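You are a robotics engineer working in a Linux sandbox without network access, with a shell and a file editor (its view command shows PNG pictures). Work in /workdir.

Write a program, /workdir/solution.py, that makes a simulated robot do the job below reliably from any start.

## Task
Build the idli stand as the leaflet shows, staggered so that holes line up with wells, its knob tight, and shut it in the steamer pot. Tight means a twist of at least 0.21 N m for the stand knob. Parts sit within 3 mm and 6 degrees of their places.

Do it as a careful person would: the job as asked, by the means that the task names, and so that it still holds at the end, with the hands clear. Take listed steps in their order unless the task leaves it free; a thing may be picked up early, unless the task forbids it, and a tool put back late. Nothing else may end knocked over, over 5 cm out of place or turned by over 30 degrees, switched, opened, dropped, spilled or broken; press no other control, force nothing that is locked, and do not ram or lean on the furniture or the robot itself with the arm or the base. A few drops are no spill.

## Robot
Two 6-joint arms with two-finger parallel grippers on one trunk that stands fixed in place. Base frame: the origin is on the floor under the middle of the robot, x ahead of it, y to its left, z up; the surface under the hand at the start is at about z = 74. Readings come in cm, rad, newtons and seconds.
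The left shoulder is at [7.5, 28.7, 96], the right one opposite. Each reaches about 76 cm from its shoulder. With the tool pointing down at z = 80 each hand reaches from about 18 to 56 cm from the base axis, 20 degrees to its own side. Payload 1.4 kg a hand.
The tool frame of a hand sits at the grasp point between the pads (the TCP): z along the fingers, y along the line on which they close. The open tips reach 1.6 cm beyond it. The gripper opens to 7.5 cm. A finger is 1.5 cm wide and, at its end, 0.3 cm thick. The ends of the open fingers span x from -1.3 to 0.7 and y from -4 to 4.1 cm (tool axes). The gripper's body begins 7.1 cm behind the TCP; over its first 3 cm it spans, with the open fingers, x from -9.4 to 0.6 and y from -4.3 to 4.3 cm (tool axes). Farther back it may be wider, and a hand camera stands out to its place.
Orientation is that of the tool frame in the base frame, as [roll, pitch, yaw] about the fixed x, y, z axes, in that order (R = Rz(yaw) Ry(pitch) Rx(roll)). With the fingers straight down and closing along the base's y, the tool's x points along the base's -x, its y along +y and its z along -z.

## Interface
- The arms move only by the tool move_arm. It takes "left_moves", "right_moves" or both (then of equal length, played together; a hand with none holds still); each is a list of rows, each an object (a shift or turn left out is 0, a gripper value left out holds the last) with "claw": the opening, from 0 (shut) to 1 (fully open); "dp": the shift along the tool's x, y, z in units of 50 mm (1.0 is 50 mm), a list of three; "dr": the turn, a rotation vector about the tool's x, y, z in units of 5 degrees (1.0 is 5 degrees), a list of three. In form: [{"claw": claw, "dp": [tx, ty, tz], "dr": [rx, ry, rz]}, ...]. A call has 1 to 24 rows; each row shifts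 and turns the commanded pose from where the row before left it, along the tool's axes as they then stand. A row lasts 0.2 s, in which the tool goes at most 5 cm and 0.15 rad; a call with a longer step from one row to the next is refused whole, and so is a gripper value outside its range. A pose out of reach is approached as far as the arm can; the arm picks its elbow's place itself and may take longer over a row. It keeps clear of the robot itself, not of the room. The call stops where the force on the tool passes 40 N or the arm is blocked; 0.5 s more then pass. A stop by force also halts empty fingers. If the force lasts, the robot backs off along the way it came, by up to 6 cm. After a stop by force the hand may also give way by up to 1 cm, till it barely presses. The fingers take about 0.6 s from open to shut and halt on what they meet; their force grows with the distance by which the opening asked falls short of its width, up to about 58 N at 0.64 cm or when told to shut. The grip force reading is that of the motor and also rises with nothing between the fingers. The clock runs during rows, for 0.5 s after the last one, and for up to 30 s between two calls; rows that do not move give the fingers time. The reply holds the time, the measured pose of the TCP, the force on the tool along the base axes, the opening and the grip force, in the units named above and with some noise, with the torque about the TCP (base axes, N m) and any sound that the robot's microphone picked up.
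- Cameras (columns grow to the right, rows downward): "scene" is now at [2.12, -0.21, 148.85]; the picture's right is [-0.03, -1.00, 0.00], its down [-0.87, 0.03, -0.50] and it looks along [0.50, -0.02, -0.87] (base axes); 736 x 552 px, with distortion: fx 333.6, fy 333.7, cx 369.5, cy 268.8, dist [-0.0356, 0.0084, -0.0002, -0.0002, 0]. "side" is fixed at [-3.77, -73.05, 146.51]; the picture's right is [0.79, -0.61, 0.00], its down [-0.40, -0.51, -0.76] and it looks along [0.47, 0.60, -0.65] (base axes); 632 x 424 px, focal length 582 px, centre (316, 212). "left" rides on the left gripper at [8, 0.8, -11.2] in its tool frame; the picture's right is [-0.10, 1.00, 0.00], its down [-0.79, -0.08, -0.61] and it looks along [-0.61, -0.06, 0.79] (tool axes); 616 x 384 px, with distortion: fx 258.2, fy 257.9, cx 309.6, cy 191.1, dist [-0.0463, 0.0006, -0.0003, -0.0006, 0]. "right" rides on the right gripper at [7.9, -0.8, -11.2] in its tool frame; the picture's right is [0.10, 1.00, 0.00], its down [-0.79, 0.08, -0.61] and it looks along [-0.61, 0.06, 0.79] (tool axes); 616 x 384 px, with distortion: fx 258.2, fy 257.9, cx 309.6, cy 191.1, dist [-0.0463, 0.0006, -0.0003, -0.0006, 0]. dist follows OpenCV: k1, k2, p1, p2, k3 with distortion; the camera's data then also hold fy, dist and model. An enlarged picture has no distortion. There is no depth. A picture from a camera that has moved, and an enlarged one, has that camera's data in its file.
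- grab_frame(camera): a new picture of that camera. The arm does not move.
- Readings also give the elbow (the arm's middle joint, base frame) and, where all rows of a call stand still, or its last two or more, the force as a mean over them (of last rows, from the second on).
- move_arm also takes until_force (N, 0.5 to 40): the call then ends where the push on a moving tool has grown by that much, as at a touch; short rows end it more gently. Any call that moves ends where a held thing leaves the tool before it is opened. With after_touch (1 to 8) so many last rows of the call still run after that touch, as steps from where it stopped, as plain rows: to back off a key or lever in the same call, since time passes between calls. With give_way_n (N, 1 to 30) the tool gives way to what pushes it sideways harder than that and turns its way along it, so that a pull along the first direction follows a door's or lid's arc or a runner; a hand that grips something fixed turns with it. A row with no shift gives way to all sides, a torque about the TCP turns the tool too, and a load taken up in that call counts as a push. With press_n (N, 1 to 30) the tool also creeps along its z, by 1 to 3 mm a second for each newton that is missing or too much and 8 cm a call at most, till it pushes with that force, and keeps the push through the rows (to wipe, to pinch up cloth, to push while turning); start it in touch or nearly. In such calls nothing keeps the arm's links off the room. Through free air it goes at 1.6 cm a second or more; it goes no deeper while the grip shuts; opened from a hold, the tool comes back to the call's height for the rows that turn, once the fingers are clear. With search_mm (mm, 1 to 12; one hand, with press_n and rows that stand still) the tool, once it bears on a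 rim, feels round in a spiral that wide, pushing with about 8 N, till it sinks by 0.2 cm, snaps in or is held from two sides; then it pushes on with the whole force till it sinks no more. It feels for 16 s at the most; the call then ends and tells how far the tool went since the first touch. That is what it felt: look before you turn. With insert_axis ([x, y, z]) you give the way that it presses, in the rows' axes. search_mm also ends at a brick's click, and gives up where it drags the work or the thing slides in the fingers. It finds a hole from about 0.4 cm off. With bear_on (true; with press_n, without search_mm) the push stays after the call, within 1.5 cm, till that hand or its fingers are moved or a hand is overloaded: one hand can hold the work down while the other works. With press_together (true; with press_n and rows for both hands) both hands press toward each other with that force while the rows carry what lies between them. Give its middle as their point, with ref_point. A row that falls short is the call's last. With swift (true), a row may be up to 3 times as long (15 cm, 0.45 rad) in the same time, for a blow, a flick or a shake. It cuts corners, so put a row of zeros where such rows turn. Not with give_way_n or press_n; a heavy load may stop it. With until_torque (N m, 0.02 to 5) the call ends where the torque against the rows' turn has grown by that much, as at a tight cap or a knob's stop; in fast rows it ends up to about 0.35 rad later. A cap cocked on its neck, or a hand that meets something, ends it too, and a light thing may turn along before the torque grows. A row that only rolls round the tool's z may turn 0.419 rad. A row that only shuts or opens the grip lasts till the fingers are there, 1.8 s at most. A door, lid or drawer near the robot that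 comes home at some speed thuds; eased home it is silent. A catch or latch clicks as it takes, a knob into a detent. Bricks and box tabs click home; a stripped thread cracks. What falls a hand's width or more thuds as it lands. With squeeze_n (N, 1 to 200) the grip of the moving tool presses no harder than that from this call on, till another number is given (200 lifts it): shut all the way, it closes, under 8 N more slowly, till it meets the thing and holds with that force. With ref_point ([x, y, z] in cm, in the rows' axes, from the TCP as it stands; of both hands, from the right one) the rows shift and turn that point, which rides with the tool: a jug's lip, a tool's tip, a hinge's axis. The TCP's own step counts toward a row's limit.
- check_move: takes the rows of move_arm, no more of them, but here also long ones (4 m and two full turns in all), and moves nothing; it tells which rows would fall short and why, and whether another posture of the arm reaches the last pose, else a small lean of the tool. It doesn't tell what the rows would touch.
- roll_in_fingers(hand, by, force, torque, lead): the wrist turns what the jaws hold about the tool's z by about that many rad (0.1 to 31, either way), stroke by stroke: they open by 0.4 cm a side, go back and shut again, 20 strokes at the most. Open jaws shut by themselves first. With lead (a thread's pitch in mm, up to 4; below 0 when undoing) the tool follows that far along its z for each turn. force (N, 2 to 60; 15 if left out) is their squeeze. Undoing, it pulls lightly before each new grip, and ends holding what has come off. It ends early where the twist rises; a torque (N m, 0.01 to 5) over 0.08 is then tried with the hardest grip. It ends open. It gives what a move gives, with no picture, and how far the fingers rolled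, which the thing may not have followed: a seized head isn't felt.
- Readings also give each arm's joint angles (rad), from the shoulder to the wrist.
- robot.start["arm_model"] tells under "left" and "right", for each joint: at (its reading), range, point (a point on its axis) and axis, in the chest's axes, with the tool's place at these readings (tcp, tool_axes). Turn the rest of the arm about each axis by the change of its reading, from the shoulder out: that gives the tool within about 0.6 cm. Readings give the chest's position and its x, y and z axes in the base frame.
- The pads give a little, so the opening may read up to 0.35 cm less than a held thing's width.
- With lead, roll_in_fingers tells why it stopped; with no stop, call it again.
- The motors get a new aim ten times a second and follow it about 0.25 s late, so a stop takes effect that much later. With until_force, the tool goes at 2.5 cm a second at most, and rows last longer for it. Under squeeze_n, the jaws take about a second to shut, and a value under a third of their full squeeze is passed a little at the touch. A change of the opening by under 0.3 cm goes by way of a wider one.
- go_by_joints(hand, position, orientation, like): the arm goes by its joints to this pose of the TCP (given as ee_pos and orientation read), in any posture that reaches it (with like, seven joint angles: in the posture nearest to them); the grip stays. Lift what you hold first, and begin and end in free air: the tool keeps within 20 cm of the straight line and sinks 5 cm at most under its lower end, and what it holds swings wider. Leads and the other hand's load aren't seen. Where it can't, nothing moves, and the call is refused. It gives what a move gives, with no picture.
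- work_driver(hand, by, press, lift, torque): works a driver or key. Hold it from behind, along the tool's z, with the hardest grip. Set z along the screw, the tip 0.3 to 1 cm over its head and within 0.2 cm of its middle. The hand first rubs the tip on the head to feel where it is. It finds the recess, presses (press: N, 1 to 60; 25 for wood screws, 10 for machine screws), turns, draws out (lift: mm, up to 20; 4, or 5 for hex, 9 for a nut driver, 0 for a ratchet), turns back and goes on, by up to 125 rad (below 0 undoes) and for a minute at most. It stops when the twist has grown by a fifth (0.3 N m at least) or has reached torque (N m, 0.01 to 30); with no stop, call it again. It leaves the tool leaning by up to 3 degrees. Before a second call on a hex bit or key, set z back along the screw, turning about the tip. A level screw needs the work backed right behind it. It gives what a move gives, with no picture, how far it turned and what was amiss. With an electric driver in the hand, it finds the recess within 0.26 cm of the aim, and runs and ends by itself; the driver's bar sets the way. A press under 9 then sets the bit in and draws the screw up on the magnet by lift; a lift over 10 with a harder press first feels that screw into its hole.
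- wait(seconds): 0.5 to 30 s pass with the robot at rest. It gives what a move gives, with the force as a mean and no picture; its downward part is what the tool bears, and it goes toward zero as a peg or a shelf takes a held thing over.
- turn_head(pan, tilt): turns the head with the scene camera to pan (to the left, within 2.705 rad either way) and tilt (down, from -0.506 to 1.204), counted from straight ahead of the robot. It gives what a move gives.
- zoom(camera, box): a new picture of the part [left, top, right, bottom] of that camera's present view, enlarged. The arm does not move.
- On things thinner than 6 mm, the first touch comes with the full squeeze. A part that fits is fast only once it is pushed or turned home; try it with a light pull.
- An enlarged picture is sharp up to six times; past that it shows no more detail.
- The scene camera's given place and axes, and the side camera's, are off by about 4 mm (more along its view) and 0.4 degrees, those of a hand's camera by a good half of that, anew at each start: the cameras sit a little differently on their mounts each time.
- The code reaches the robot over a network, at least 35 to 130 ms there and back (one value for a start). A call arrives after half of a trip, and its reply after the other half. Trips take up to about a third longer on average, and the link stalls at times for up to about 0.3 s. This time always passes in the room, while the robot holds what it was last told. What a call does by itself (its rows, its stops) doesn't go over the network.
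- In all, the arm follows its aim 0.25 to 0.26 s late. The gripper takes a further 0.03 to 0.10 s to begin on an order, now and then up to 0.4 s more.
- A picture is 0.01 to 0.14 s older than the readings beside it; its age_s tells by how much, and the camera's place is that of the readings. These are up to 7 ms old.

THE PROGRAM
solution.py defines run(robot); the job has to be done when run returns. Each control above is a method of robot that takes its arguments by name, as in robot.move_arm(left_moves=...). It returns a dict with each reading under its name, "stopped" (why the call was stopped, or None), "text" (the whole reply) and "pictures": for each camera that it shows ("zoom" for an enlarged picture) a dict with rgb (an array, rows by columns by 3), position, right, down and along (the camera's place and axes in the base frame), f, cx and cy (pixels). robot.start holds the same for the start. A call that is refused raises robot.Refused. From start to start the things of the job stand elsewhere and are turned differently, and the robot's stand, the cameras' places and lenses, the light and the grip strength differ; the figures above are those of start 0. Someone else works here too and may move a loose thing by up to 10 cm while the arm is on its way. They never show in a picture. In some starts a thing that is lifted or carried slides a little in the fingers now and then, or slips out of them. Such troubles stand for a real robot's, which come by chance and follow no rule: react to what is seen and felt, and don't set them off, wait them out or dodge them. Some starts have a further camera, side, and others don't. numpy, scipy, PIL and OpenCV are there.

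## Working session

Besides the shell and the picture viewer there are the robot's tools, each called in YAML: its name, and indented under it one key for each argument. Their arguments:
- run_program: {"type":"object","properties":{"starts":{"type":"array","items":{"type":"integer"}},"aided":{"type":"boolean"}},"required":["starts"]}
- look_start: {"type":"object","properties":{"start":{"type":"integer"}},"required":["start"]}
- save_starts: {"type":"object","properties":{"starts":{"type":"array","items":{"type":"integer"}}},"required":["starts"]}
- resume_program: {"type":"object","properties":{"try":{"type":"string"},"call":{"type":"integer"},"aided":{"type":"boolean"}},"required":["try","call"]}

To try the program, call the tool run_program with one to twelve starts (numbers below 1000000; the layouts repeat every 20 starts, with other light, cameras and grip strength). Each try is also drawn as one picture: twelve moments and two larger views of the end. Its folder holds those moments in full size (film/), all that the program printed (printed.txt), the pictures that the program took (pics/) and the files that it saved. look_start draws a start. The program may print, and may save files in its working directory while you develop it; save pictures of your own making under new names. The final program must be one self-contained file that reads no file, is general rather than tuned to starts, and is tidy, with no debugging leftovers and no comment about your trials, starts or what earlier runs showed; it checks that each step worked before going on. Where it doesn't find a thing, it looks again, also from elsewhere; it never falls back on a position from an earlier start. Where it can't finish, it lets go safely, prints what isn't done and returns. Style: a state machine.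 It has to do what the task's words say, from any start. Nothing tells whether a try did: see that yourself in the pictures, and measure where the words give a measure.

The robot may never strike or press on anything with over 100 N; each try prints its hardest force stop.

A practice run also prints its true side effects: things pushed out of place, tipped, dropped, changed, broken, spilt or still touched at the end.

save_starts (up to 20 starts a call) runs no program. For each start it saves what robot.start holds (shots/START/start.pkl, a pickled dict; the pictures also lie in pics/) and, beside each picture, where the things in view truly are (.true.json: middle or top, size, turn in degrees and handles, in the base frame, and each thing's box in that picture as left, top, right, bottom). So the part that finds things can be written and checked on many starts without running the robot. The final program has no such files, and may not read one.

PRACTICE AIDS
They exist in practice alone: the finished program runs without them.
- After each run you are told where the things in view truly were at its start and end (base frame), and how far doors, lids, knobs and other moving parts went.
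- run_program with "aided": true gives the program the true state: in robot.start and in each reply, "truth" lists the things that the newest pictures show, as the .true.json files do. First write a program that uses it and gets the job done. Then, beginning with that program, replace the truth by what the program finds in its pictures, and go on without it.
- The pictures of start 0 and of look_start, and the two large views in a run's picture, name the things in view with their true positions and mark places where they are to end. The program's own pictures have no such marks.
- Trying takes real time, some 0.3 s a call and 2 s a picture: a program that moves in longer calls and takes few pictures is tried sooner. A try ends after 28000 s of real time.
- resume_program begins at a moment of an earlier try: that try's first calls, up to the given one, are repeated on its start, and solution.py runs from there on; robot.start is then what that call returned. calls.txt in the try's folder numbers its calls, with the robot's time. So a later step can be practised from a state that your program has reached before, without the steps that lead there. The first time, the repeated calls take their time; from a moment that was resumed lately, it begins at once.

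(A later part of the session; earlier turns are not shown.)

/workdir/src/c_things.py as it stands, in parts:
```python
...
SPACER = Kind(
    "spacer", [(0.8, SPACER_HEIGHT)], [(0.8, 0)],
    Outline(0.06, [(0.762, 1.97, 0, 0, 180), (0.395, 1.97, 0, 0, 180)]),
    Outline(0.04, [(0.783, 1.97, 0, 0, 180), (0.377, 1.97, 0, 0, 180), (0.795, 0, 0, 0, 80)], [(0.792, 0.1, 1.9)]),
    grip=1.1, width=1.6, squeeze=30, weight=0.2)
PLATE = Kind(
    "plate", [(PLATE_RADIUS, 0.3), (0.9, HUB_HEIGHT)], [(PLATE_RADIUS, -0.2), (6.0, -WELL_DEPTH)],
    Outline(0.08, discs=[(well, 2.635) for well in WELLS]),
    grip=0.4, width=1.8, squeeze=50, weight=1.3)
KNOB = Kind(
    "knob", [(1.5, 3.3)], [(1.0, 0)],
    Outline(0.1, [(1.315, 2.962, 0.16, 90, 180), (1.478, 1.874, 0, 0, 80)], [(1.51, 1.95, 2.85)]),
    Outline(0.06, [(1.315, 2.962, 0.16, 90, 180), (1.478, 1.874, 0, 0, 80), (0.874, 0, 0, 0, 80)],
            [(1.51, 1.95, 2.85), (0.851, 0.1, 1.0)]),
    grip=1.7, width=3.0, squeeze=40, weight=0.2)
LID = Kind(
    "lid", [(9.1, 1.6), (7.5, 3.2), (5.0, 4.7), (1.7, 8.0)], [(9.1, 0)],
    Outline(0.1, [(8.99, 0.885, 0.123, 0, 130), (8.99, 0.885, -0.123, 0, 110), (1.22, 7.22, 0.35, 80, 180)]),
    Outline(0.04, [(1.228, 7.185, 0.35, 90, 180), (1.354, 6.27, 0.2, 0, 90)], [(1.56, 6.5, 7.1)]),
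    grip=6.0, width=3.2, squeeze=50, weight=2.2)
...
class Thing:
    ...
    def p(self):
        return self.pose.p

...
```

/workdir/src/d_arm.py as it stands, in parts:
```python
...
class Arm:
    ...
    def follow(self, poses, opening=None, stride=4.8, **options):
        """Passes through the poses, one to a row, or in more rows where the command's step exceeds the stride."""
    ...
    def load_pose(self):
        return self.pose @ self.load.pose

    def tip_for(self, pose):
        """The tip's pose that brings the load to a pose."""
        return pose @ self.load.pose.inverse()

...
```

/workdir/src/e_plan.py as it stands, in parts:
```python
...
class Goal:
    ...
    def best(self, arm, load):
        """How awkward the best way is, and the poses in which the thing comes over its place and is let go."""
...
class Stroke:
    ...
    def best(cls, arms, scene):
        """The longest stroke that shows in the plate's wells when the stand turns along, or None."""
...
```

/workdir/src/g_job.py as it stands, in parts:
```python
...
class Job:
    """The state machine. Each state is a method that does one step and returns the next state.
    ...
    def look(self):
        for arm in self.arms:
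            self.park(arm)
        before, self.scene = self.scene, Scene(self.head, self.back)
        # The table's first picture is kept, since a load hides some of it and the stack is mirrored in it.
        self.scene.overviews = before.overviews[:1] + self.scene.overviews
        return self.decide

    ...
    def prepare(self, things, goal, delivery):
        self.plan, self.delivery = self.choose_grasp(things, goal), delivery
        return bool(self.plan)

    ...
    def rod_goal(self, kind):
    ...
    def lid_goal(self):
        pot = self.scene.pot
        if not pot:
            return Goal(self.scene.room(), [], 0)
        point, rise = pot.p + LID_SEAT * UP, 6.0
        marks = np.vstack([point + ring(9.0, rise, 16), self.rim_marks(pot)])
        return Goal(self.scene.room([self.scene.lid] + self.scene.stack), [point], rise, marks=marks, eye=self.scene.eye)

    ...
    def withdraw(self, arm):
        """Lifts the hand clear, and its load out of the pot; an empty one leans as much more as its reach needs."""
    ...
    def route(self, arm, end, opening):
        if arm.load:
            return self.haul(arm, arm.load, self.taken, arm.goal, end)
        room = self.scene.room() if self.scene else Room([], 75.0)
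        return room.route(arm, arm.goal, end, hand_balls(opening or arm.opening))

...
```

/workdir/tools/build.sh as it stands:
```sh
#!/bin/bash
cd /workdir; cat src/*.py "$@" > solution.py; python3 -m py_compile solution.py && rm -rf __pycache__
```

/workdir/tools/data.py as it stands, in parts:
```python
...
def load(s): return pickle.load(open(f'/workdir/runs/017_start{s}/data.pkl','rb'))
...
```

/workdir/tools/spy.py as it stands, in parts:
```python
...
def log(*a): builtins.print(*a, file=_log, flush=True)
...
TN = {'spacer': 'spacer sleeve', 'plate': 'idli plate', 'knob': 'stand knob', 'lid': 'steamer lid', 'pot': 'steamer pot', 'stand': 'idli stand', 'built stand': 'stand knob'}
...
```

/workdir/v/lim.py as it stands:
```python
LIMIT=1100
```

```bash
cd /workdir && grep -B44 "recover.*doesn't go" runs/022_start65/log.txt | grep -v "fit " | sed -E 's/ +/ /g; s/ T \[.*\]//' | cut -c1-150 | tail -34; echo; awk '/^== thread/{n++} n==1' runs/022_start76/log.txt | grep -v "fit " | sed -E 's/ +/ /g; s/ T \[.*\]//' | cut -c1-150 | head -0;  awk '/^== thread/{n++} n==3' runs/022_start76/log.txt | grep -v "fit " | sed -E 's/ +/ /g; s/ T \[.*\]//' | cut -c1-150 | head -20
```

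```text
 slide 362 [57.04 2.49 92.21] lag [-0.09 -0.06 -0.14 0.28 0.33 -0.03] F [ 5. -2.9 1.6]
 slide 363 [57.29 2.34 91.57] lag [-0.33 0.09 -0.84 0.56 1.08 -0.05] F [ 4.8 -1.7 2.6]
 slip_on False [ 0.36 -0.1 0.04]
 slide 364 [56.93 2.5 93.54] lag [ 0.02 -0.07 0.18 -0.16 -0.35 -0.05] F [-6.3 3.7 -2.3]
 track True [56.96 2.53 92.37] yaw 47 lean 0.3 ERR [-0.24 0.13 0.07] tilt 1
 rod [56.83 2.17 90.34] off [ 0.04 -0.25 0.04] [ 57.93 -28.4 93.72 6.38 39.52] ERR [-0.17 0.07 0.04] tilt 0
 slide 367 [56.62 2.26 92.72] lag [-0.06 0. 0.04 0.28 0.1 -0.22] F [11.1 -7.5 2.5]
 slide 368 [56.54 2.27 92.04] lag [ 0.02 -0.01 0.07 -0.05 0.09 -0.04] F [-9.6 5.5 -3.3]
 slide 369 [56.72 2.15 91.43] lag [-0.16 0.11 -0.67 0.15 0.77 -0.07] F [ 4.1 -2.1 1.6]
 slip_on False [ 0.17 -0.11 -0.13]
 slide 370 [56.53 2.3 93.62] lag [ 0.03 -0.05 0.1 -0.1 -0.15 0.03] F [-4.4 2.7 -1.9]
 track True [56.52 2.38 92.37] yaw 40 lean 0.1 ERR [-0.18 0.38 0.07] tilt 1
 rod [56.91 2.4 90.32] off [ 0.12 -0.02 0.02] [ 57.66 -28.74 93.72 2.17 39.42] ERR [-0.09 0.3 0.02] tilt 0
 slide 373 [57.13 2.18 92.96] lag [ 0.07 0.01 -0.22 -0.09 0.23 0.11] F [-11.2 7.2 -3.2]
 slide 374 [57.33 2.19 92.29] lag [-0.14 -0. -0.21 0.16 0.23 0.06] F [-5.3 3.3 -1.1]
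 slide 375 [57.41 2.04 91.54] lag [-0.22 0.15 -0.81 0.53 0.74 0.19] F [ 3.8 -1.3 1.9]
 slip_on False [ 0.23 -0.16 0.01]
 slide 376 [57.09 2.3 93.52] lag [ 0.11 -0.11 0.2 -0.02 -0.32 -0.04] F [-5. 2.5 -1.9]
 track True [57.06 2.37 92.29] yaw 39 lean 0.6 ERR [-0.14 0.27 0.09] tilt 1
 rod [56.92 2.3 90.35] off [ 0.13 -0.13 0.05] [ 58.25 -28.49 93.72 5.06 39.37] ERR [-0.08 0.2 0.05] tilt 0
 slide 379 [57.14 2.64 92.77] lag [-0.11 -0.16 -0.01 -0.12 0.39 0.2 ] F [ 9.4 -4.5 2.1]
 slide 380 [57.1 2.49 92.53] lag [-0.08 -0.01 -0.42 0.11 0.16 -0.04] F [4.5 0.4 2.6]
 slide 381 [57.3 2.38 91.57] lag [-0.27 0.09 -0.81 0.47 0.75 -0.03] F [ 4.4 -1.5 3.2]
 slip_on False [ 0.29 -0.1 0.01]
 slide 382 [56.89 2.59 93.44] lag [ 0.14 -0.12 0.28 -0.15 -0.29 -0.02] F [-7.7 5.1 -2.9]
 track True [56.79 2.67 92.24] yaw 36 lean 0.4 ERR [-0.31 0.17 0.04] tilt 1
 rod [56.83 2.2 90.31] off [ 0.04 -0.22 0.01] [ 57.97 -28.33 93.72 8.82 39.57] ERR [-0.17 0.1 0.01] tilt 0
 slide 385 [56.75 1.87 92.69] lag [ 0.05 0.06 -0. 0.09 0.05 0.01] F [ 2.1 -1.4 0.3]
 slide 386 [56.79 1.9 92.25] lag [ 0. 0.02 -0.22 0.12 0.17 0.12] F [ 4.8 -2.9 2.1]
 slide 387 [57.03 1.73 91.57] lag [-0.23 0.2 -0.89 0.46 0.71 -0.18] F [ 2.2 -1.9 1.8]
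 slip_on False [ 0.25 -0.21 0.08]
 slide 388 [56.68 1.97 93.38] lag [ 0.12 -0.05 0.34 -0.26 -0.55 0.02] F [-5.4 3.1 -1.8]
== recover call 388 t 393 real 952 cpu 36 the spacer doesn't go onto the rod

== thread call 202 t 213 real 511 cpu 25
 slide 203 [41.53 2.72 78.25] lag [-0.2 0.07 0.15 0.24 0.3 0.07] F [ 0.2 -0.1 -1.7]
 settle 204 [55.48 0.76 93.44] lag [-0.15 0.04 -0.04 -0.01 0.04 0.1 ] F [ 4. -2.6 2.1]
 track True [55.47 0.81 92.51] yaw 5 lean 0.2 ERR [-0.03 0.51 0.31] tilt 1
 rod [55.5 0.92 90.53] off [0.15 0.05 0.23] [ 57.33 -30.6 93.4 0.06 47.02] ERR [0.2 0.32 0.23] tilt 0
 slide 207 [55.56 0.89 92.64] lag [-0.05 0.01 -0. 0.2 0.28 -0.23] F [-4.3 3.8 -2.4]
 slide 208 [55.48 0.81 91.89] lag [0.03 0.09 0.09 0.15 0.12 0.12] F [-0.2 -0.6 1.5]
 slide 209 [55.86 0.73 91.53] lag [-0.36 0.17 -0.9 0.7 0.99 -0.09] F [ 5. -4.1 4.7]
 slip_on False [ 0.37 -0.19 0.1 ]
 slide 210 [55.41 0.92 93.1 ] lag [ 0.1 -0.02 0.3 -0.23 -0.2 0.02] F [-0.8 0.9 -2.2]
 track True [55.44 0.97 92.17] yaw 3 lean 0.1 ERR [-0.16 0.27 0.37] tilt 1
 rod [55.4 0.73 90.6 ] off [ 0.05 -0.14 0.3 ] [ 57.42 -30.43 93.4 1.62 46.77] ERR [0.1 0.13 0.3 ] tilt 0
 slide 213 [55.23 0.92 92.65] lag [-0.11 -0.05 0.05 0.01 -0.08 -0.11] F [-4.6 4.1 -1.9]
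 slide 214 [55.2 0.92 92.13] lag [-0.07 -0.04 -0.08 0.14 0.11 0.05] F [-5.6 2.9 -2. ]
 slide 215 [55.1 0.78 91.1 ] lag [ 0.02 0.1 -0.39 0.34 0.46 0.03] F [ 0.7 -0.6 0.9]
 slide 216 [55.15 0.95 90.11] lag [-0.03 -0.07 -0.1 0.14 0.18 -0.18] F [ 0.6 -0.6 0.8]
 slip_on True [ 0.03 0.07 -1.4 ]
 slide 217 [55.16 0.71 80.31] lag [-0.03 0.17 -0.1 0.26 0.29 -0.15] F [ 0.9 -1.4 3.3]
 bear 0.0 217 [55.16 0.71 80.31] lag [-0.03 0.17 -0.1 0.26 0.29 -0.15] F [ 0.9 -1.4 3.3]
 release 218 opening 3.14 [55.09 0.84 80.21] lag [ 0.03 0.03 -0.01 0.15 -0.1 0.25] F [-1.1 0.2 0.1]
```

```bash
cd /workdir && cat > v/exp_drop.py <<'E'

# practice experiment: let parts go on their way and see where they end
SCRIPT = [(SPACER, 1), (SPACER, 0), (PLATE, 1), (PLATE, 0), (SPACER, 1), (KNOB, 1), (PLATE, 1), (SPACER, 1), (LID, 1)]
_decide = Job.decide
def dropper(self):
    arm = self.carrier; kind = arm.load.kind
    goal = self.lid_goal() if kind is LID else self.rod_goal(kind)
    over = goal.best(arm, arm.load)[1]
    self.withdraw(arm)
    path = self.route(arm, arm.tip_for(over), None)
    k = min(int(RNG.uniform(0.25, 1.15) * len(path)), len(path))
    arm.follow(path[:max(k - 2, 1)])
    log('    DROP', kind.name, 'row', k, 'of', len(path), arm.load_pose.p, 'stand', self.scene.stand.p)
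    arm.load, arm.weight = None, 0.0
    arm.follow(path[max(k - 2, 1):k] + [path[k - 1]] * 6, kind.opening)
    arm.way_out = arm.goal.p[2] + 3
    return self.look
Job.dropper = dropper
def decide(self):
    global RNG
    sc = self.scene
    if 'RNG' not in globals(): RNG = np.random.default_rng(int(abs(self.arms[0].error[3]) * 1e7))
    self.head.look()
    log('    TRUTH', SPY.n, [(t['name'], t['centre'], t['yaw'], t['tilt']) for t in SPY.truth if t['name'] in TN.values() and t['name'] != 'steamer pot'])
    if self.carrier or sc.lacks_small_parts and len(SCRIPT) == 9 and not self.lid_moved: return _decide(self)
    while SCRIPT and sc.stand:
        kind, drop = SCRIPT.pop(0)
        things = {SPACER: sc.spacers, PLATE: sc.plates, KNOB: [sc.knob] if sc.knob else [], LID: [sc.lid] if sc.lid else []}[kind]
        if self.prepare(things, self.lid_goal() if kind is LID else self.rod_goal(kind), self.dropper if drop else self.thread): return self.pick
    raise Halt
Job.decide = decide
E
tools/build.sh v/lim.py tools/spy.py v/exp_drop.py
```

```text
(no output)
```

run_program:
  starts: [81,82,88,91,97,79,85]
  aided: true

```text
start 81: the program ran to its end; ended at 288 s after 269 calls; force stops 0; side effects: none; picture: runs/023_start81/film.png
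truly, at the start (base frame, cm): idli stand middle [45.0, -13.8, 82.1], turned -1.0 degrees; spacer sleeve middle [23.2, -13.9, 75.0], turned 116.0 degrees; idli plate middle [32.8, 24.0, 75.5], turned -93.0 degrees; spacer sleeve middle [36.5, -9.0, 75.0], turned -84.0 degrees; idli plate middle [31.8, 6.0, 75.5], turned -68.0 degrees; spacer sleeve middle [29.3, -15.1, 75.0], turned 170.0 degrees; idli plate middle [50.8, 23.1, 75.5], turned -133.0 degrees; spacer sleeve middle [27.2, -40.1, 75.0], turned -3.0 degrees; idli plate middle [49.9, 5.0, 75.5], turned -83.0 degrees; steamer pot middle [49.7, -37.0, 81.8], turned -45.0 degrees; steamer lid middle [33.2, -50.5, 77.8], turned -90.0 degrees; stand knob middle [21.2, -31.0, 75.6], turned -94.0 degrees; orange tray middle [29.7, -28.5, 74.5], turned -90.0 degrees; teal tray middle [41.3, 14.5, 74.5], turned -93.0 degrees
truly, at the end (base frame, cm): idli stand middle [45.0, -13.9, 82.1], turned -2.0 degrees; spacer sleeve middle [41.7, -14.0, 75.2], turned -125.0 degrees; idli plate middle [32.8, 24.0, 75.5], turned -93.0 degrees; spacer sleeve middle [38.4, -16.2, 74.7], turned 159.0 degrees; idli plate middle [52.2, -6.0, 75.3], turned 47.0 degrees; spacer sleeve middle [45.1, -13.9, 76.6], turned 111.0 degrees; idli plate middle [50.8, 23.1, 75.5], turned -133.0 degrees; spacer sleeve middle [43.1, -25.5, 74.7], turned -28.0 degrees; idli plate middle [49.9, 5.0, 75.6], turned -83.0 degrees; steamer pot middle [49.7, -37.0, 81.8], turned -45.0 degrees; steamer lid middle [26.7, -59.3, 77.8], turned -22.0 degrees; stand knob middle [38.4, -22.1, 75.6], turned -57.0 degrees; orange tray middle [29.7, -28.5, 74.5], turned -90.0 degrees
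dev halt

start 82: the program ran to its end; ended at 289 s after 265 calls; force stops 0; side effects: none; picture: runs/023_start82/film.png
truly, at the start (base frame, cm): idli stand middle [47.9, -14.3, 82.1], turned 173.0 degrees; spacer sleeve middle [24.0, -8.5, 75.0], turned 149.0 degrees; idli plate middle [32.1, 24.4, 75.5], turned -92.0 degrees; spacer sleeve middle [25.9, -19.0, 75.0], turned 74.0 degrees; idli plate middle [31.4, 6.3, 75.5], turned -67.0 degrees; spacer sleeve middle [35.5, -10.8, 75.0], turned 166.0 degrees; idli plate middle [57.2, 30.5, 75.4], turned -98.0 degrees; spacer sleeve middle [38.3, -6.2, 75.0], turned -99.0 degrees; idli plate middle [49.5, 5.6, 75.5], turned -82.0 degrees; steamer pot middle [49.7, -37.0, 81.8], turned -45.0 degrees; steamer lid middle [33.2, -50.5, 77.8], turned -90.0 degrees; stand knob middle [37.6, -18.6, 75.6], turned 156.0 degrees; orange tray middle [28.2, -30.3, 74.5], turned -92.0 degrees; teal tray middle [40.8, 15.0, 74.5], turned -92.0 degrees; leaflet middle [72.1, -14.1, 87.3], turned -89.0 degrees
truly, at the end (base frame, cm): idli stand middle [47.8, -14.4, 82.1], turned 173.0 degrees; spacer sleeve middle [35.3, -8.7, 75.0], turned 114.0 degrees; idli plate middle [32.1, 24.4, 75.5], turned -92.0 degrees; spacer sleeve middle [40.4, -15.1, 75.0], turned 23.0 degrees; idli plate middle [43.5, -5.9, 75.7], turned -109.0 degrees; spacer sleeve middle [35.5, -10.8, 75.0], turned 166.0 degrees; idli plate middle [57.2, 30.5, 75.4], turned -98.0 degrees; spacer sleeve middle [47.7, -14.4, 76.6], turned -117.0 degrees; idli plate middle [49.5, 5.6, 75.5], turned -82.0 degrees; steamer pot middle [49.7, -37.0, 81.8], turned -45.0 degrees; steamer lid middle [32.2, -59.4, 77.8], turned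 -12.0 degrees; stand knob middle [37.7, -18.5, 75.6], turned 156.0 degrees; orange tray middle [28.2, -30.3, 74.5], turned -92.0 degrees
dev halt

start 88: the program ran to its end; ended at 335 s after 357 calls; force stops 0; side effects: idli lid was dropped, not set down; idli plate3 was dropped, not set down; idli plate2 was dropped, not set down; picture: runs/023_start88/film.png
truly, at the start (base frame, cm): idli stand middle [39.0, -7.3, 82.1], turned -8.0 degrees; spacer sleeve middle [19.8, -8.4, 75.0], turned 18.0 degrees; idli plate middle [26.3, 30.5, 75.5], turned -91.0 degrees; spacer sleeve middle [23.1, -14.1, 75.0], turned -50.0 degrees; idli plate middle [25.9, 12.4, 75.5], turned -66.0 degrees; spacer sleeve middle [49.9, -9.9, 75.0], turned 154.0 degrees; idli plate middle [44.4, 30.2, 75.5], turned -131.0 degrees; spacer sleeve middle [24.9, -30.8, 75.4], turned -79.0 degrees; idli plate middle [44.0, 12.1, 75.5], turned -81.0 degrees; steamer pot middle [44.7, -32.0, 81.8], turned -45.0 degrees; steamer lid middle [28.2, -45.5, 77.8], turned -90.0 degrees; stand knob middle [27.6, -1.6, 75.6], turned 161.0 degrees; orange tray middle [23.3, -23.6, 74.5], turned -95.0 degrees; teal tray middle [35.1, 21.3, 74.5], turned -91.0 degrees; leaflet middle [67.0, -7.1, 87.3], turned -90.0 degrees
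truly, at the end (base frame, cm): idli stand middle [38.7, -7.1, 82.1], turned -8.0 degrees; spacer sleeve middle [19.8, -8.4, 75.0], turned 18.0 degrees; idli plate middle [26.3, 30.5, 75.5], turned -91.0 degrees; spacer sleeve middle [22.3, -12.9, 74.7], turned -90.0 degrees; idli plate middle [25.9, 12.4, 75.5], turned -66.0 degrees; spacer sleeve middle [38.8, -7.2, 76.6], turned 164.0 degrees; idli plate middle [45.4, 7.4, 75.8], turned -142.0 degrees; spacer sleeve middle [43.0, -14.0, 74.7], turned -40.0 degrees; idli plate middle [38.8, -7.1, 77.8], turned -89.0 degrees; steamer pot middle [44.7, -32.0, 81.8], turned -45.0 degrees; steamer lid middle [27.4, -46.0, 77.8], turned -89.0 degrees; stand knob middle [33.9, -4.0, 79.1], turned 153.0 degrees; orange tray middle [23.3, -23.7, 74.5], turned -95.0 degrees; teal tray middle [35.1, 21.3, 74.5], turned -91.0 degrees
dev halt

start 91: the program ran to its end; ended at 315 s after 317 calls; force stops 0; side effects: none; picture: runs/023_start91/film.png
truly, at the start (base frame, cm): idli stand middle [46.9, -9.9, 82.1], turned 171.0 degrees; spacer sleeve middle [25.4, -9.9, 75.0], turned -8.0 degrees; idli plate middle [25.3, 26.1, 75.5], turned -86.0 degrees; spacer sleeve middle [36.0, -9.6, 75.0], turned 152.0 degrees; idli plate middle [26.4, 8.0, 75.5], turned -61.0 degrees; spacer sleeve middle [32.4, -11.1, 75.0], turned 104.0 degrees; idli plate middle [45.8, 28.9, 75.5], turned 91.0 degrees; spacer sleeve middle [24.6, -5.4, 75.0], turned -13.0 degrees; idli plate middle [44.5, 9.1, 75.5], turned -76.0 degrees; steamer pot middle [44.7, -37.0, 81.8], turned -45.0 degrees; steamer lid middle [28.2, -50.5, 77.8], turned -90.0 degrees; stand knob middle [35.4, -18.6, 75.6], turned 20.0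 degrees; teal tray middle [34.9, 17.6, 74.5], turned -86.0 degrees; orange tray middle [24.5, -25.6, 74.5], turned -90.0 degrees; leaflet middle [67.1, -13.0, 87.3], turned -88.0 degrees; paste cup middle [64.7, 16.5, 77.6], turned -90.0 degrees
truly, at the end (base frame, cm): idli stand middle [46.9, -10.1, 82.1], turned 176.0 degrees; spacer sleeve middle [25.4, -9.9, 75.0], turned -8.0 degrees; idli plate middle [25.3, 26.1, 75.5], turned -86.0 degrees; spacer sleeve middle [46.9, -10.0, 76.6], turned 1.0 degrees; idli plate middle [40.0, -1.6, 75.2], turned 176.0 degrees; spacer sleeve middle [40.4, -10.1, 75.0], turned 100.0 degrees; idli plate middle [45.5, 28.9, 75.5], turned 90.0 degrees; spacer sleeve middle [24.6, -5.4, 75.0], turned -13.0 degrees; idli plate middle [41.9, -52.7, 75.1], turned -116.0 degrees; steamer pot middle [44.8, -36.9, 81.8], turned -45.0 degrees; steamer lid middle [44.3, -38.1, 93.2], turned -20.0 degrees; stand knob middle [35.4, -18.6, 75.6], turned 20.0 degrees; orange tray middle [24.5, -25.6, 74.5], turned -90.0 degrees
Looking again: the stand is not where it was.
Looking again: the plate has slipped out of the fingers.
Looking again: the knob is not where it was.
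dev halt

start 97: the program ran to its end; ended at 291 s after 287 calls; force stops 0; side effects: none; picture: runs/023_start97/film.png
truly, at the start (base frame, cm): idli stand middle [47.1, -11.0, 82.1], turned -77.0 degrees; spacer sleeve middle [27.6, -26.1, 75.0], turned 148.0 degrees; idli plate middle [38.1, 27.2, 75.5], turned -91.0 degrees; spacer sleeve middle [33.5, -4.6, 75.0], turned -133.0 degrees; idli plate middle [37.7, 9.1, 75.5], turned -66.0 degrees; spacer sleeve middle [36.6, -9.0, 75.0], turned 144.0 degrees; idli plate middle [56.2, 26.7, 75.5], turned -131.0 degrees; spacer sleeve middle [31.8, -11.6, 75.0], turned 46.0 degrees; idli plate middle [55.7, 8.6, 75.5], turned -81.0 degrees; steamer pot middle [54.7, -37.0, 81.8], turned -45.0 degrees; steamer lid middle [38.2, -50.5, 77.8], turned -90.0 degrees; stand knob middle [26.8, -18.9, 75.6], turned -142.0 degrees; orange tray middle [34.7, -28.5, 74.5], turned -90.0 degrees; teal tray middle [46.9, 17.9, 74.5], turned -91.0 degrees; leaflet middle [76.2, -13.5, 87.3], turned -90.0 degrees
truly, at the end (base frame, cm): idli stand middle [47.1, -11.0, 82.1], turned -77.0 degrees; spacer sleeve middle [27.7, -26.5, 75.0], turned 136.0 degrees; idli plate middle [38.1, 27.2, 75.5], turned -91.0 degrees; spacer sleeve middle [38.2, -5.5, 75.0], turned -138.0 degrees; idli plate middle [42.2, 1.8, 75.5], turned -73.0 degrees; spacer sleeve middle [47.0, -11.1, 76.6], turned 103.0 degrees; idli plate middle [56.2, 26.7, 75.5], turned -131.0 degrees; spacer sleeve middle [40.0, -10.9, 74.7], turned 94.0 degrees; idli plate middle [55.7, 8.6, 75.5], turned -81.0 degrees; steamer pot middle [54.8, -36.9, 81.8], turned -45.0 degrees; steamer lid middle [42.9, -48.3, 83.1], turned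 -67.0 degrees; stand knob middle [34.0, -16.0, 75.6], turned -159.0 degrees; orange tray middle [34.7, -28.5, 74.5], turned -90.0 degrees
dev halt

start 79: the program ran to its end; ended at 134 s after 221 calls; force stops 0; side effects: none; picture: runs/023_start79/film.png
truly, at the start (base frame, cm): idli stand middle [47.1, -8.3, 82.1], turned 160.0 degrees; spacer sleeve middle [35.1, -11.3, 75.0], turned 2.0 degrees; idli plate middle [30.2, 29.5, 75.5], turned -88.0 degrees; idli plate middle [30.9, 11.4, 75.5], turned -63.0 degrees; spacer sleeve middle [34.4, -3.9, 75.0], turned -41.0 degrees; idli plate middle [48.3, 30.2, 75.5], turned -128.0 degrees; spacer sleeve middle [29.2, -20.2, 75.4], turned -155.0 degrees; idli plate middle [49.0, 12.1, 75.5], turned -78.0 degrees; steamer pot middle [49.7, -32.0, 81.8], turned -45.0 degrees; steamer lid middle [33.2, -45.5, 77.8], turned -90.0 degrees; stand knob middle [27.3, -11.5, 75.6], turned 111.0 degrees; orange tray middle [28.6, -24.1, 74.5], turned -91.0 degrees; teal tray middle [39.6, 20.8, 74.5], turned -88.0 degrees
truly, at the end (base frame, cm): idli stand middle [47.1, -8.3, 82.1], turned 160.0 degrees; spacer sleeve middle [35.1, -11.3, 75.0], turned 2.0 degrees; idli plate middle [30.2, 29.5, 75.5], turned -88.0 degrees; spacer sleeve middle [27.0, -47.1, 75.0], turned 89.0 degrees; idli plate middle [30.9, 11.4, 75.5], turned -63.0 degrees; spacer sleeve middle [34.4, -3.9, 75.0], turned -41.0 degrees; idli plate middle [48.3, 30.2, 75.5], turned -128.0 degrees; spacer sleeve middle [29.2, -20.2, 75.4], turned -155.0 degrees; idli plate middle [49.0, 12.1, 75.5], turned -78.0 degrees; steamer pot middle [49.7, -32.0, 81.8], turned -45.0 degrees; steamer lid middle [33.2,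 -45.6, 77.8], turned -91.0 degrees; stand knob middle [27.3, -11.5, 75.6], turned 111.0 degrees; orange tray middle [28.6, -24.1, 74.5], turned -91.0 degrees
Looking again: there is no place for the lid.
Looking again: there is no place for the lid.
Looking again: there is no place for the lid.
Looking again: there is no place for the lid.
Looking again: there is no place for the lid.
Looking again: there is no place for the lid.
Looking again: there is no place for the lid.
Looking again: there is no place for the lid.
Not done: stacking the spacers and plates, tightening the knob, setting the stand in the pot, shutting the pot.

start 85: the program ran to its end; ended at 278 s after 285 calls; force stops 0; side effects: none; picture: runs/023_start85/film.png
truly, at the start (base frame, cm): idli stand middle [57.0, 2.0, 82.1], turned 177.0 degrees; spacer sleeve middle [26.0, -0.1, 75.0], turned -138.0 degrees; idli plate middle [35.6, 36.6, 75.5], turned -88.0 degrees; spacer sleeve middle [31.0, -3.5, 75.0], turned -76.0 degrees; idli plate middle [36.1, 18.5, 75.5], turned -63.0 degrees; spacer sleeve middle [37.1, 0.1, 75.0], turned -104.0 degrees; idli plate middle [53.7, 37.0, 75.5], turned -128.0 degrees; spacer sleeve middle [45.8, -5.5, 75.0], turned 112.0 degrees; idli plate middle [54.2, 19.0, 75.5], turned -78.0 degrees; steamer pot middle [54.7, -27.0, 81.8], turned -45.0 degrees; steamer lid middle [38.2, -40.5, 77.8], turned -90.0 degrees; stand knob middle [50.3, -7.7, 75.6], turned 82.0 degrees; teal tray middle [44.9, 27.8, 74.5], turned -88.0 degrees; orange tray middle [32.3, -17.6, 74.5], turned -90.0 degrees
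truly, at the end (base frame, cm): idli stand middle [57.1, 2.0, 82.1], turned 177.0 degrees; spacer sleeve middle [26.0, -0.1, 75.0], turned -138.0 degrees; idli plate middle [35.6, 36.6, 75.5], turned -88.0 degrees; spacer sleeve middle [50.6, -1.3, 75.0], turned -58.0 degrees; idli plate middle [36.1, 18.5, 75.5], turned -63.0 degrees; spacer sleeve middle [57.1, 2.1, 76.6], turned -92.0 degrees; idli plate middle [53.7, 37.0, 75.5], turned -128.0 degrees; spacer sleeve middle [52.0, -8.3, 74.7], turned 119.0 degrees; idli plate middle [55.1, 16.5, 75.7], turned -81.0 degrees; steamer pot middle [54.7, -27.0, 81.8], turned -45.0 degrees; steamer lid middle [38.5, -40.7, 77.8], turned -90.0 degrees; stand knob middle [47.6, -11.2, 75.6], turned -85.0 degrees; teal tray middle [44.9, 27.8, 74.5], turned -88.0 degrees
dev halt
```

```bash
cd /workdir && wc -l src/* && cat tools/build.sh && cat src/a_core.py
```

```text
  152 src/a_core.py
  296 src/b_vision.py
   95 src/c_things.py
  265 src/d_arm.py
  240 src/e_plan.py
  245 src/f_scene.py
  660 src/g_job.py
 1953 total
#!/bin/bash
cd /workdir; cat src/*.py "$@" > solution.py; python3 -m py_compile solution.py && rm -rf __pycache__
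"""Builds an idli stand as its leaflet shows and shuts it in the steamer pot.

Lengths are in cm and angles in rad. The world frame is the robot's base frame as the head
camera sees it, levelled on the plates that lie on the tray.
"""
import contextlib
import itertools
import time

import cv2
import numpy as np
from scipy.optimize import least_squares
from scipy.spatial import cKDTree
from scipy.spatial.transform import Rotation

UP = np.array([0.0, 0.0, 1.0])
DEG = np.pi / 180
TABLE = 74.0
TRAY_FLOOR = 0.4


class Trouble(Exception):
    """A step did not work; the state machine looks again and may try it anew."""


# ---------------------------------------------------------------- geometry

def rot_x(a):
    c, s = np.cos(a), np.sin(a)
    return np.array([[1.0, 0, 0], [0, c, -s], [0, s, c]])


def rot_y(a):
    c, s = np.cos(a), np.sin(a)
    return np.array([[c, 0, s], [0, 1.0, 0], [-s, 0, c]])


def rot_z(a):
    c, s = np.cos(a), np.sin(a)
    return np.array([[c, -s, 0], [s, c, 0], [0, 0, 1.0]])


def from_rotvec(v):
    return cv2.Rodrigues(np.asarray(v, float))[0]


def to_rotvec(m):
    return Rotation.from_matrix(m).as_rotvec()


def wrap(a, period=2 * np.pi):
    return (a + period / 2) % period - period / 2


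def flat(v):
    """Length of the level part of a vector."""
    v = np.asarray(v)
    return np.hypot(v[..., 0], v[..., 1])


def bearing(v):
    return np.arctan2(v[1], v[0])


def heading(a):
    return np.array([np.cos(a), np.sin(a), 0.0])


def ring(radius, z, count=12):
    angles = np.arange(count) * 2 * np.pi / count
    return np.column_stack([radius * np.cos(angles), radius * np.sin(angles), np.full(count, float(z))])


class Pose:
    """A rigid frame: its origin p and its axes, the columns of R."""

    def __init__(self, p, R=None):
        self.p = np.array(p, float)
        self.R = np.eye(3) if R is None else np.array(R, float)

    def __matmul__(self, other):
        return Pose(self.p + self.R @ other.p, self.R @ other.R)

    def inverse(self):
        return Pose(-self.R.T @ self.p, self.R.T)

    def apply(self, points):
        return np.asarray(points, float) @ self.R.T + self.p

    def local(self, points):
        return (np.asarray(points, float) - self.p) @ self.R

    def shifted(self, by):
        return Pose(self.p + by, self.R)

    def nudged(self, twist):
        """Shifted by twist[:3] and turned about its origin by twist[3:], along the world's axes."""
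        return Pose(self.p + twist[:3], from_rotvec(twist[3:]) @ self.R)

    def twist_from(self, other):
        return np.r_[self.p - other.p, to_rotvec(self.R @ other.R.T)]

    @property
    def yaw(self):
        return np.arctan2(self.R[1, 0] - self.R[0, 1], self.R[0, 0] + self.R[1, 1])

    @property
    def lean(self):
        return np.arccos(np.clip(self.R[2, 2], -1, 1))


def hand_axes(azimuth, tilt):
    """Tool axes with the fingers closing level and leaning from straight down toward an azimuth."""
    return rot_z(azimuth) @ rot_y(np.pi - tilt)


# ---------------------------------------------------------------- kinematics

UPPER_ARM = 26.4
FOREARM = np.array([-6.0, 0.0, 24.5])
WRIST_LINK = 7.4
WRIST_TO_TCP = np.array([4.41, 0.0, 16.63])
JOINT_LOW = np.array([-2.58, -1.535, 0.45, -1.535, -1.535, -2.059])
JOINT_HIGH = np.array([2.58, 2.059, 3.054, 1.535, 1.535, 2.059])


def arm_frames(base, q):
    """Frames of the shoulder, the elbow, the two wrist joints and the TCP."""
    shoulder = Pose(base + 2.0 * heading(q[0]), rot_z(q[0]) @ rot_y(q[1]))
    elbow = Pose(shoulder.p + UPPER_ARM * shoulder.R[:, 2], shoulder.R @ rot_y(q[2]))
    pitch = Pose(elbow.apply(FOREARM), elbow.R @ rot_y(q[3]))
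    wrist = Pose(pitch.p + WRIST_LINK * pitch.R[:, 2], pitch.R @ rot_x(q[4]) @ rot_z(q[5]))
    return shoulder, elbow, pitch, wrist, Pose(wrist.apply(WRIST_TO_TCP), wrist.R)


def arm_joints(base, tcp):
    """Joint angles for a pose of the TCP; out of reach the arm comes out stretched."""
    wrist = tcp.apply(-WRIST_TO_TCP) - base
    swing = bearing(wrist)
    m = rot_z(-swing) @ tcp.R
    pitch = np.arctan2(m[0, 2], m[2, 2]) % (2 * np.pi)
    out = flat(wrist) - 2.0 - WRIST_LINK * np.sin(pitch)
    up = wrist[2] - WRIST_LINK * np.cos(pitch)
    fore = np.hypot(FOREARM[0], FOREARM[2])
    cos_bend = (out ** 2 + up ** 2 - UPPER_ARM ** 2 - fore ** 2) / (2 * UPPER_ARM * fore)
    bend = np.arccos(np.clip(cos_bend, -1, 1))
    lift = np.arctan2(out, up) - np.arctan2(fore * np.sin(bend), UPPER_ARM + fore * np.cos(bend))
    elbow = bend - np.arctan2(FOREARM[0], FOREARM[2])
    return np.array([swing, lift, elbow, pitch - lift - elbow,
                     -np.arcsin(np.clip(m[1, 2], -1, 1)), np.arctan2(m[1, 0], m[1, 1])])
```

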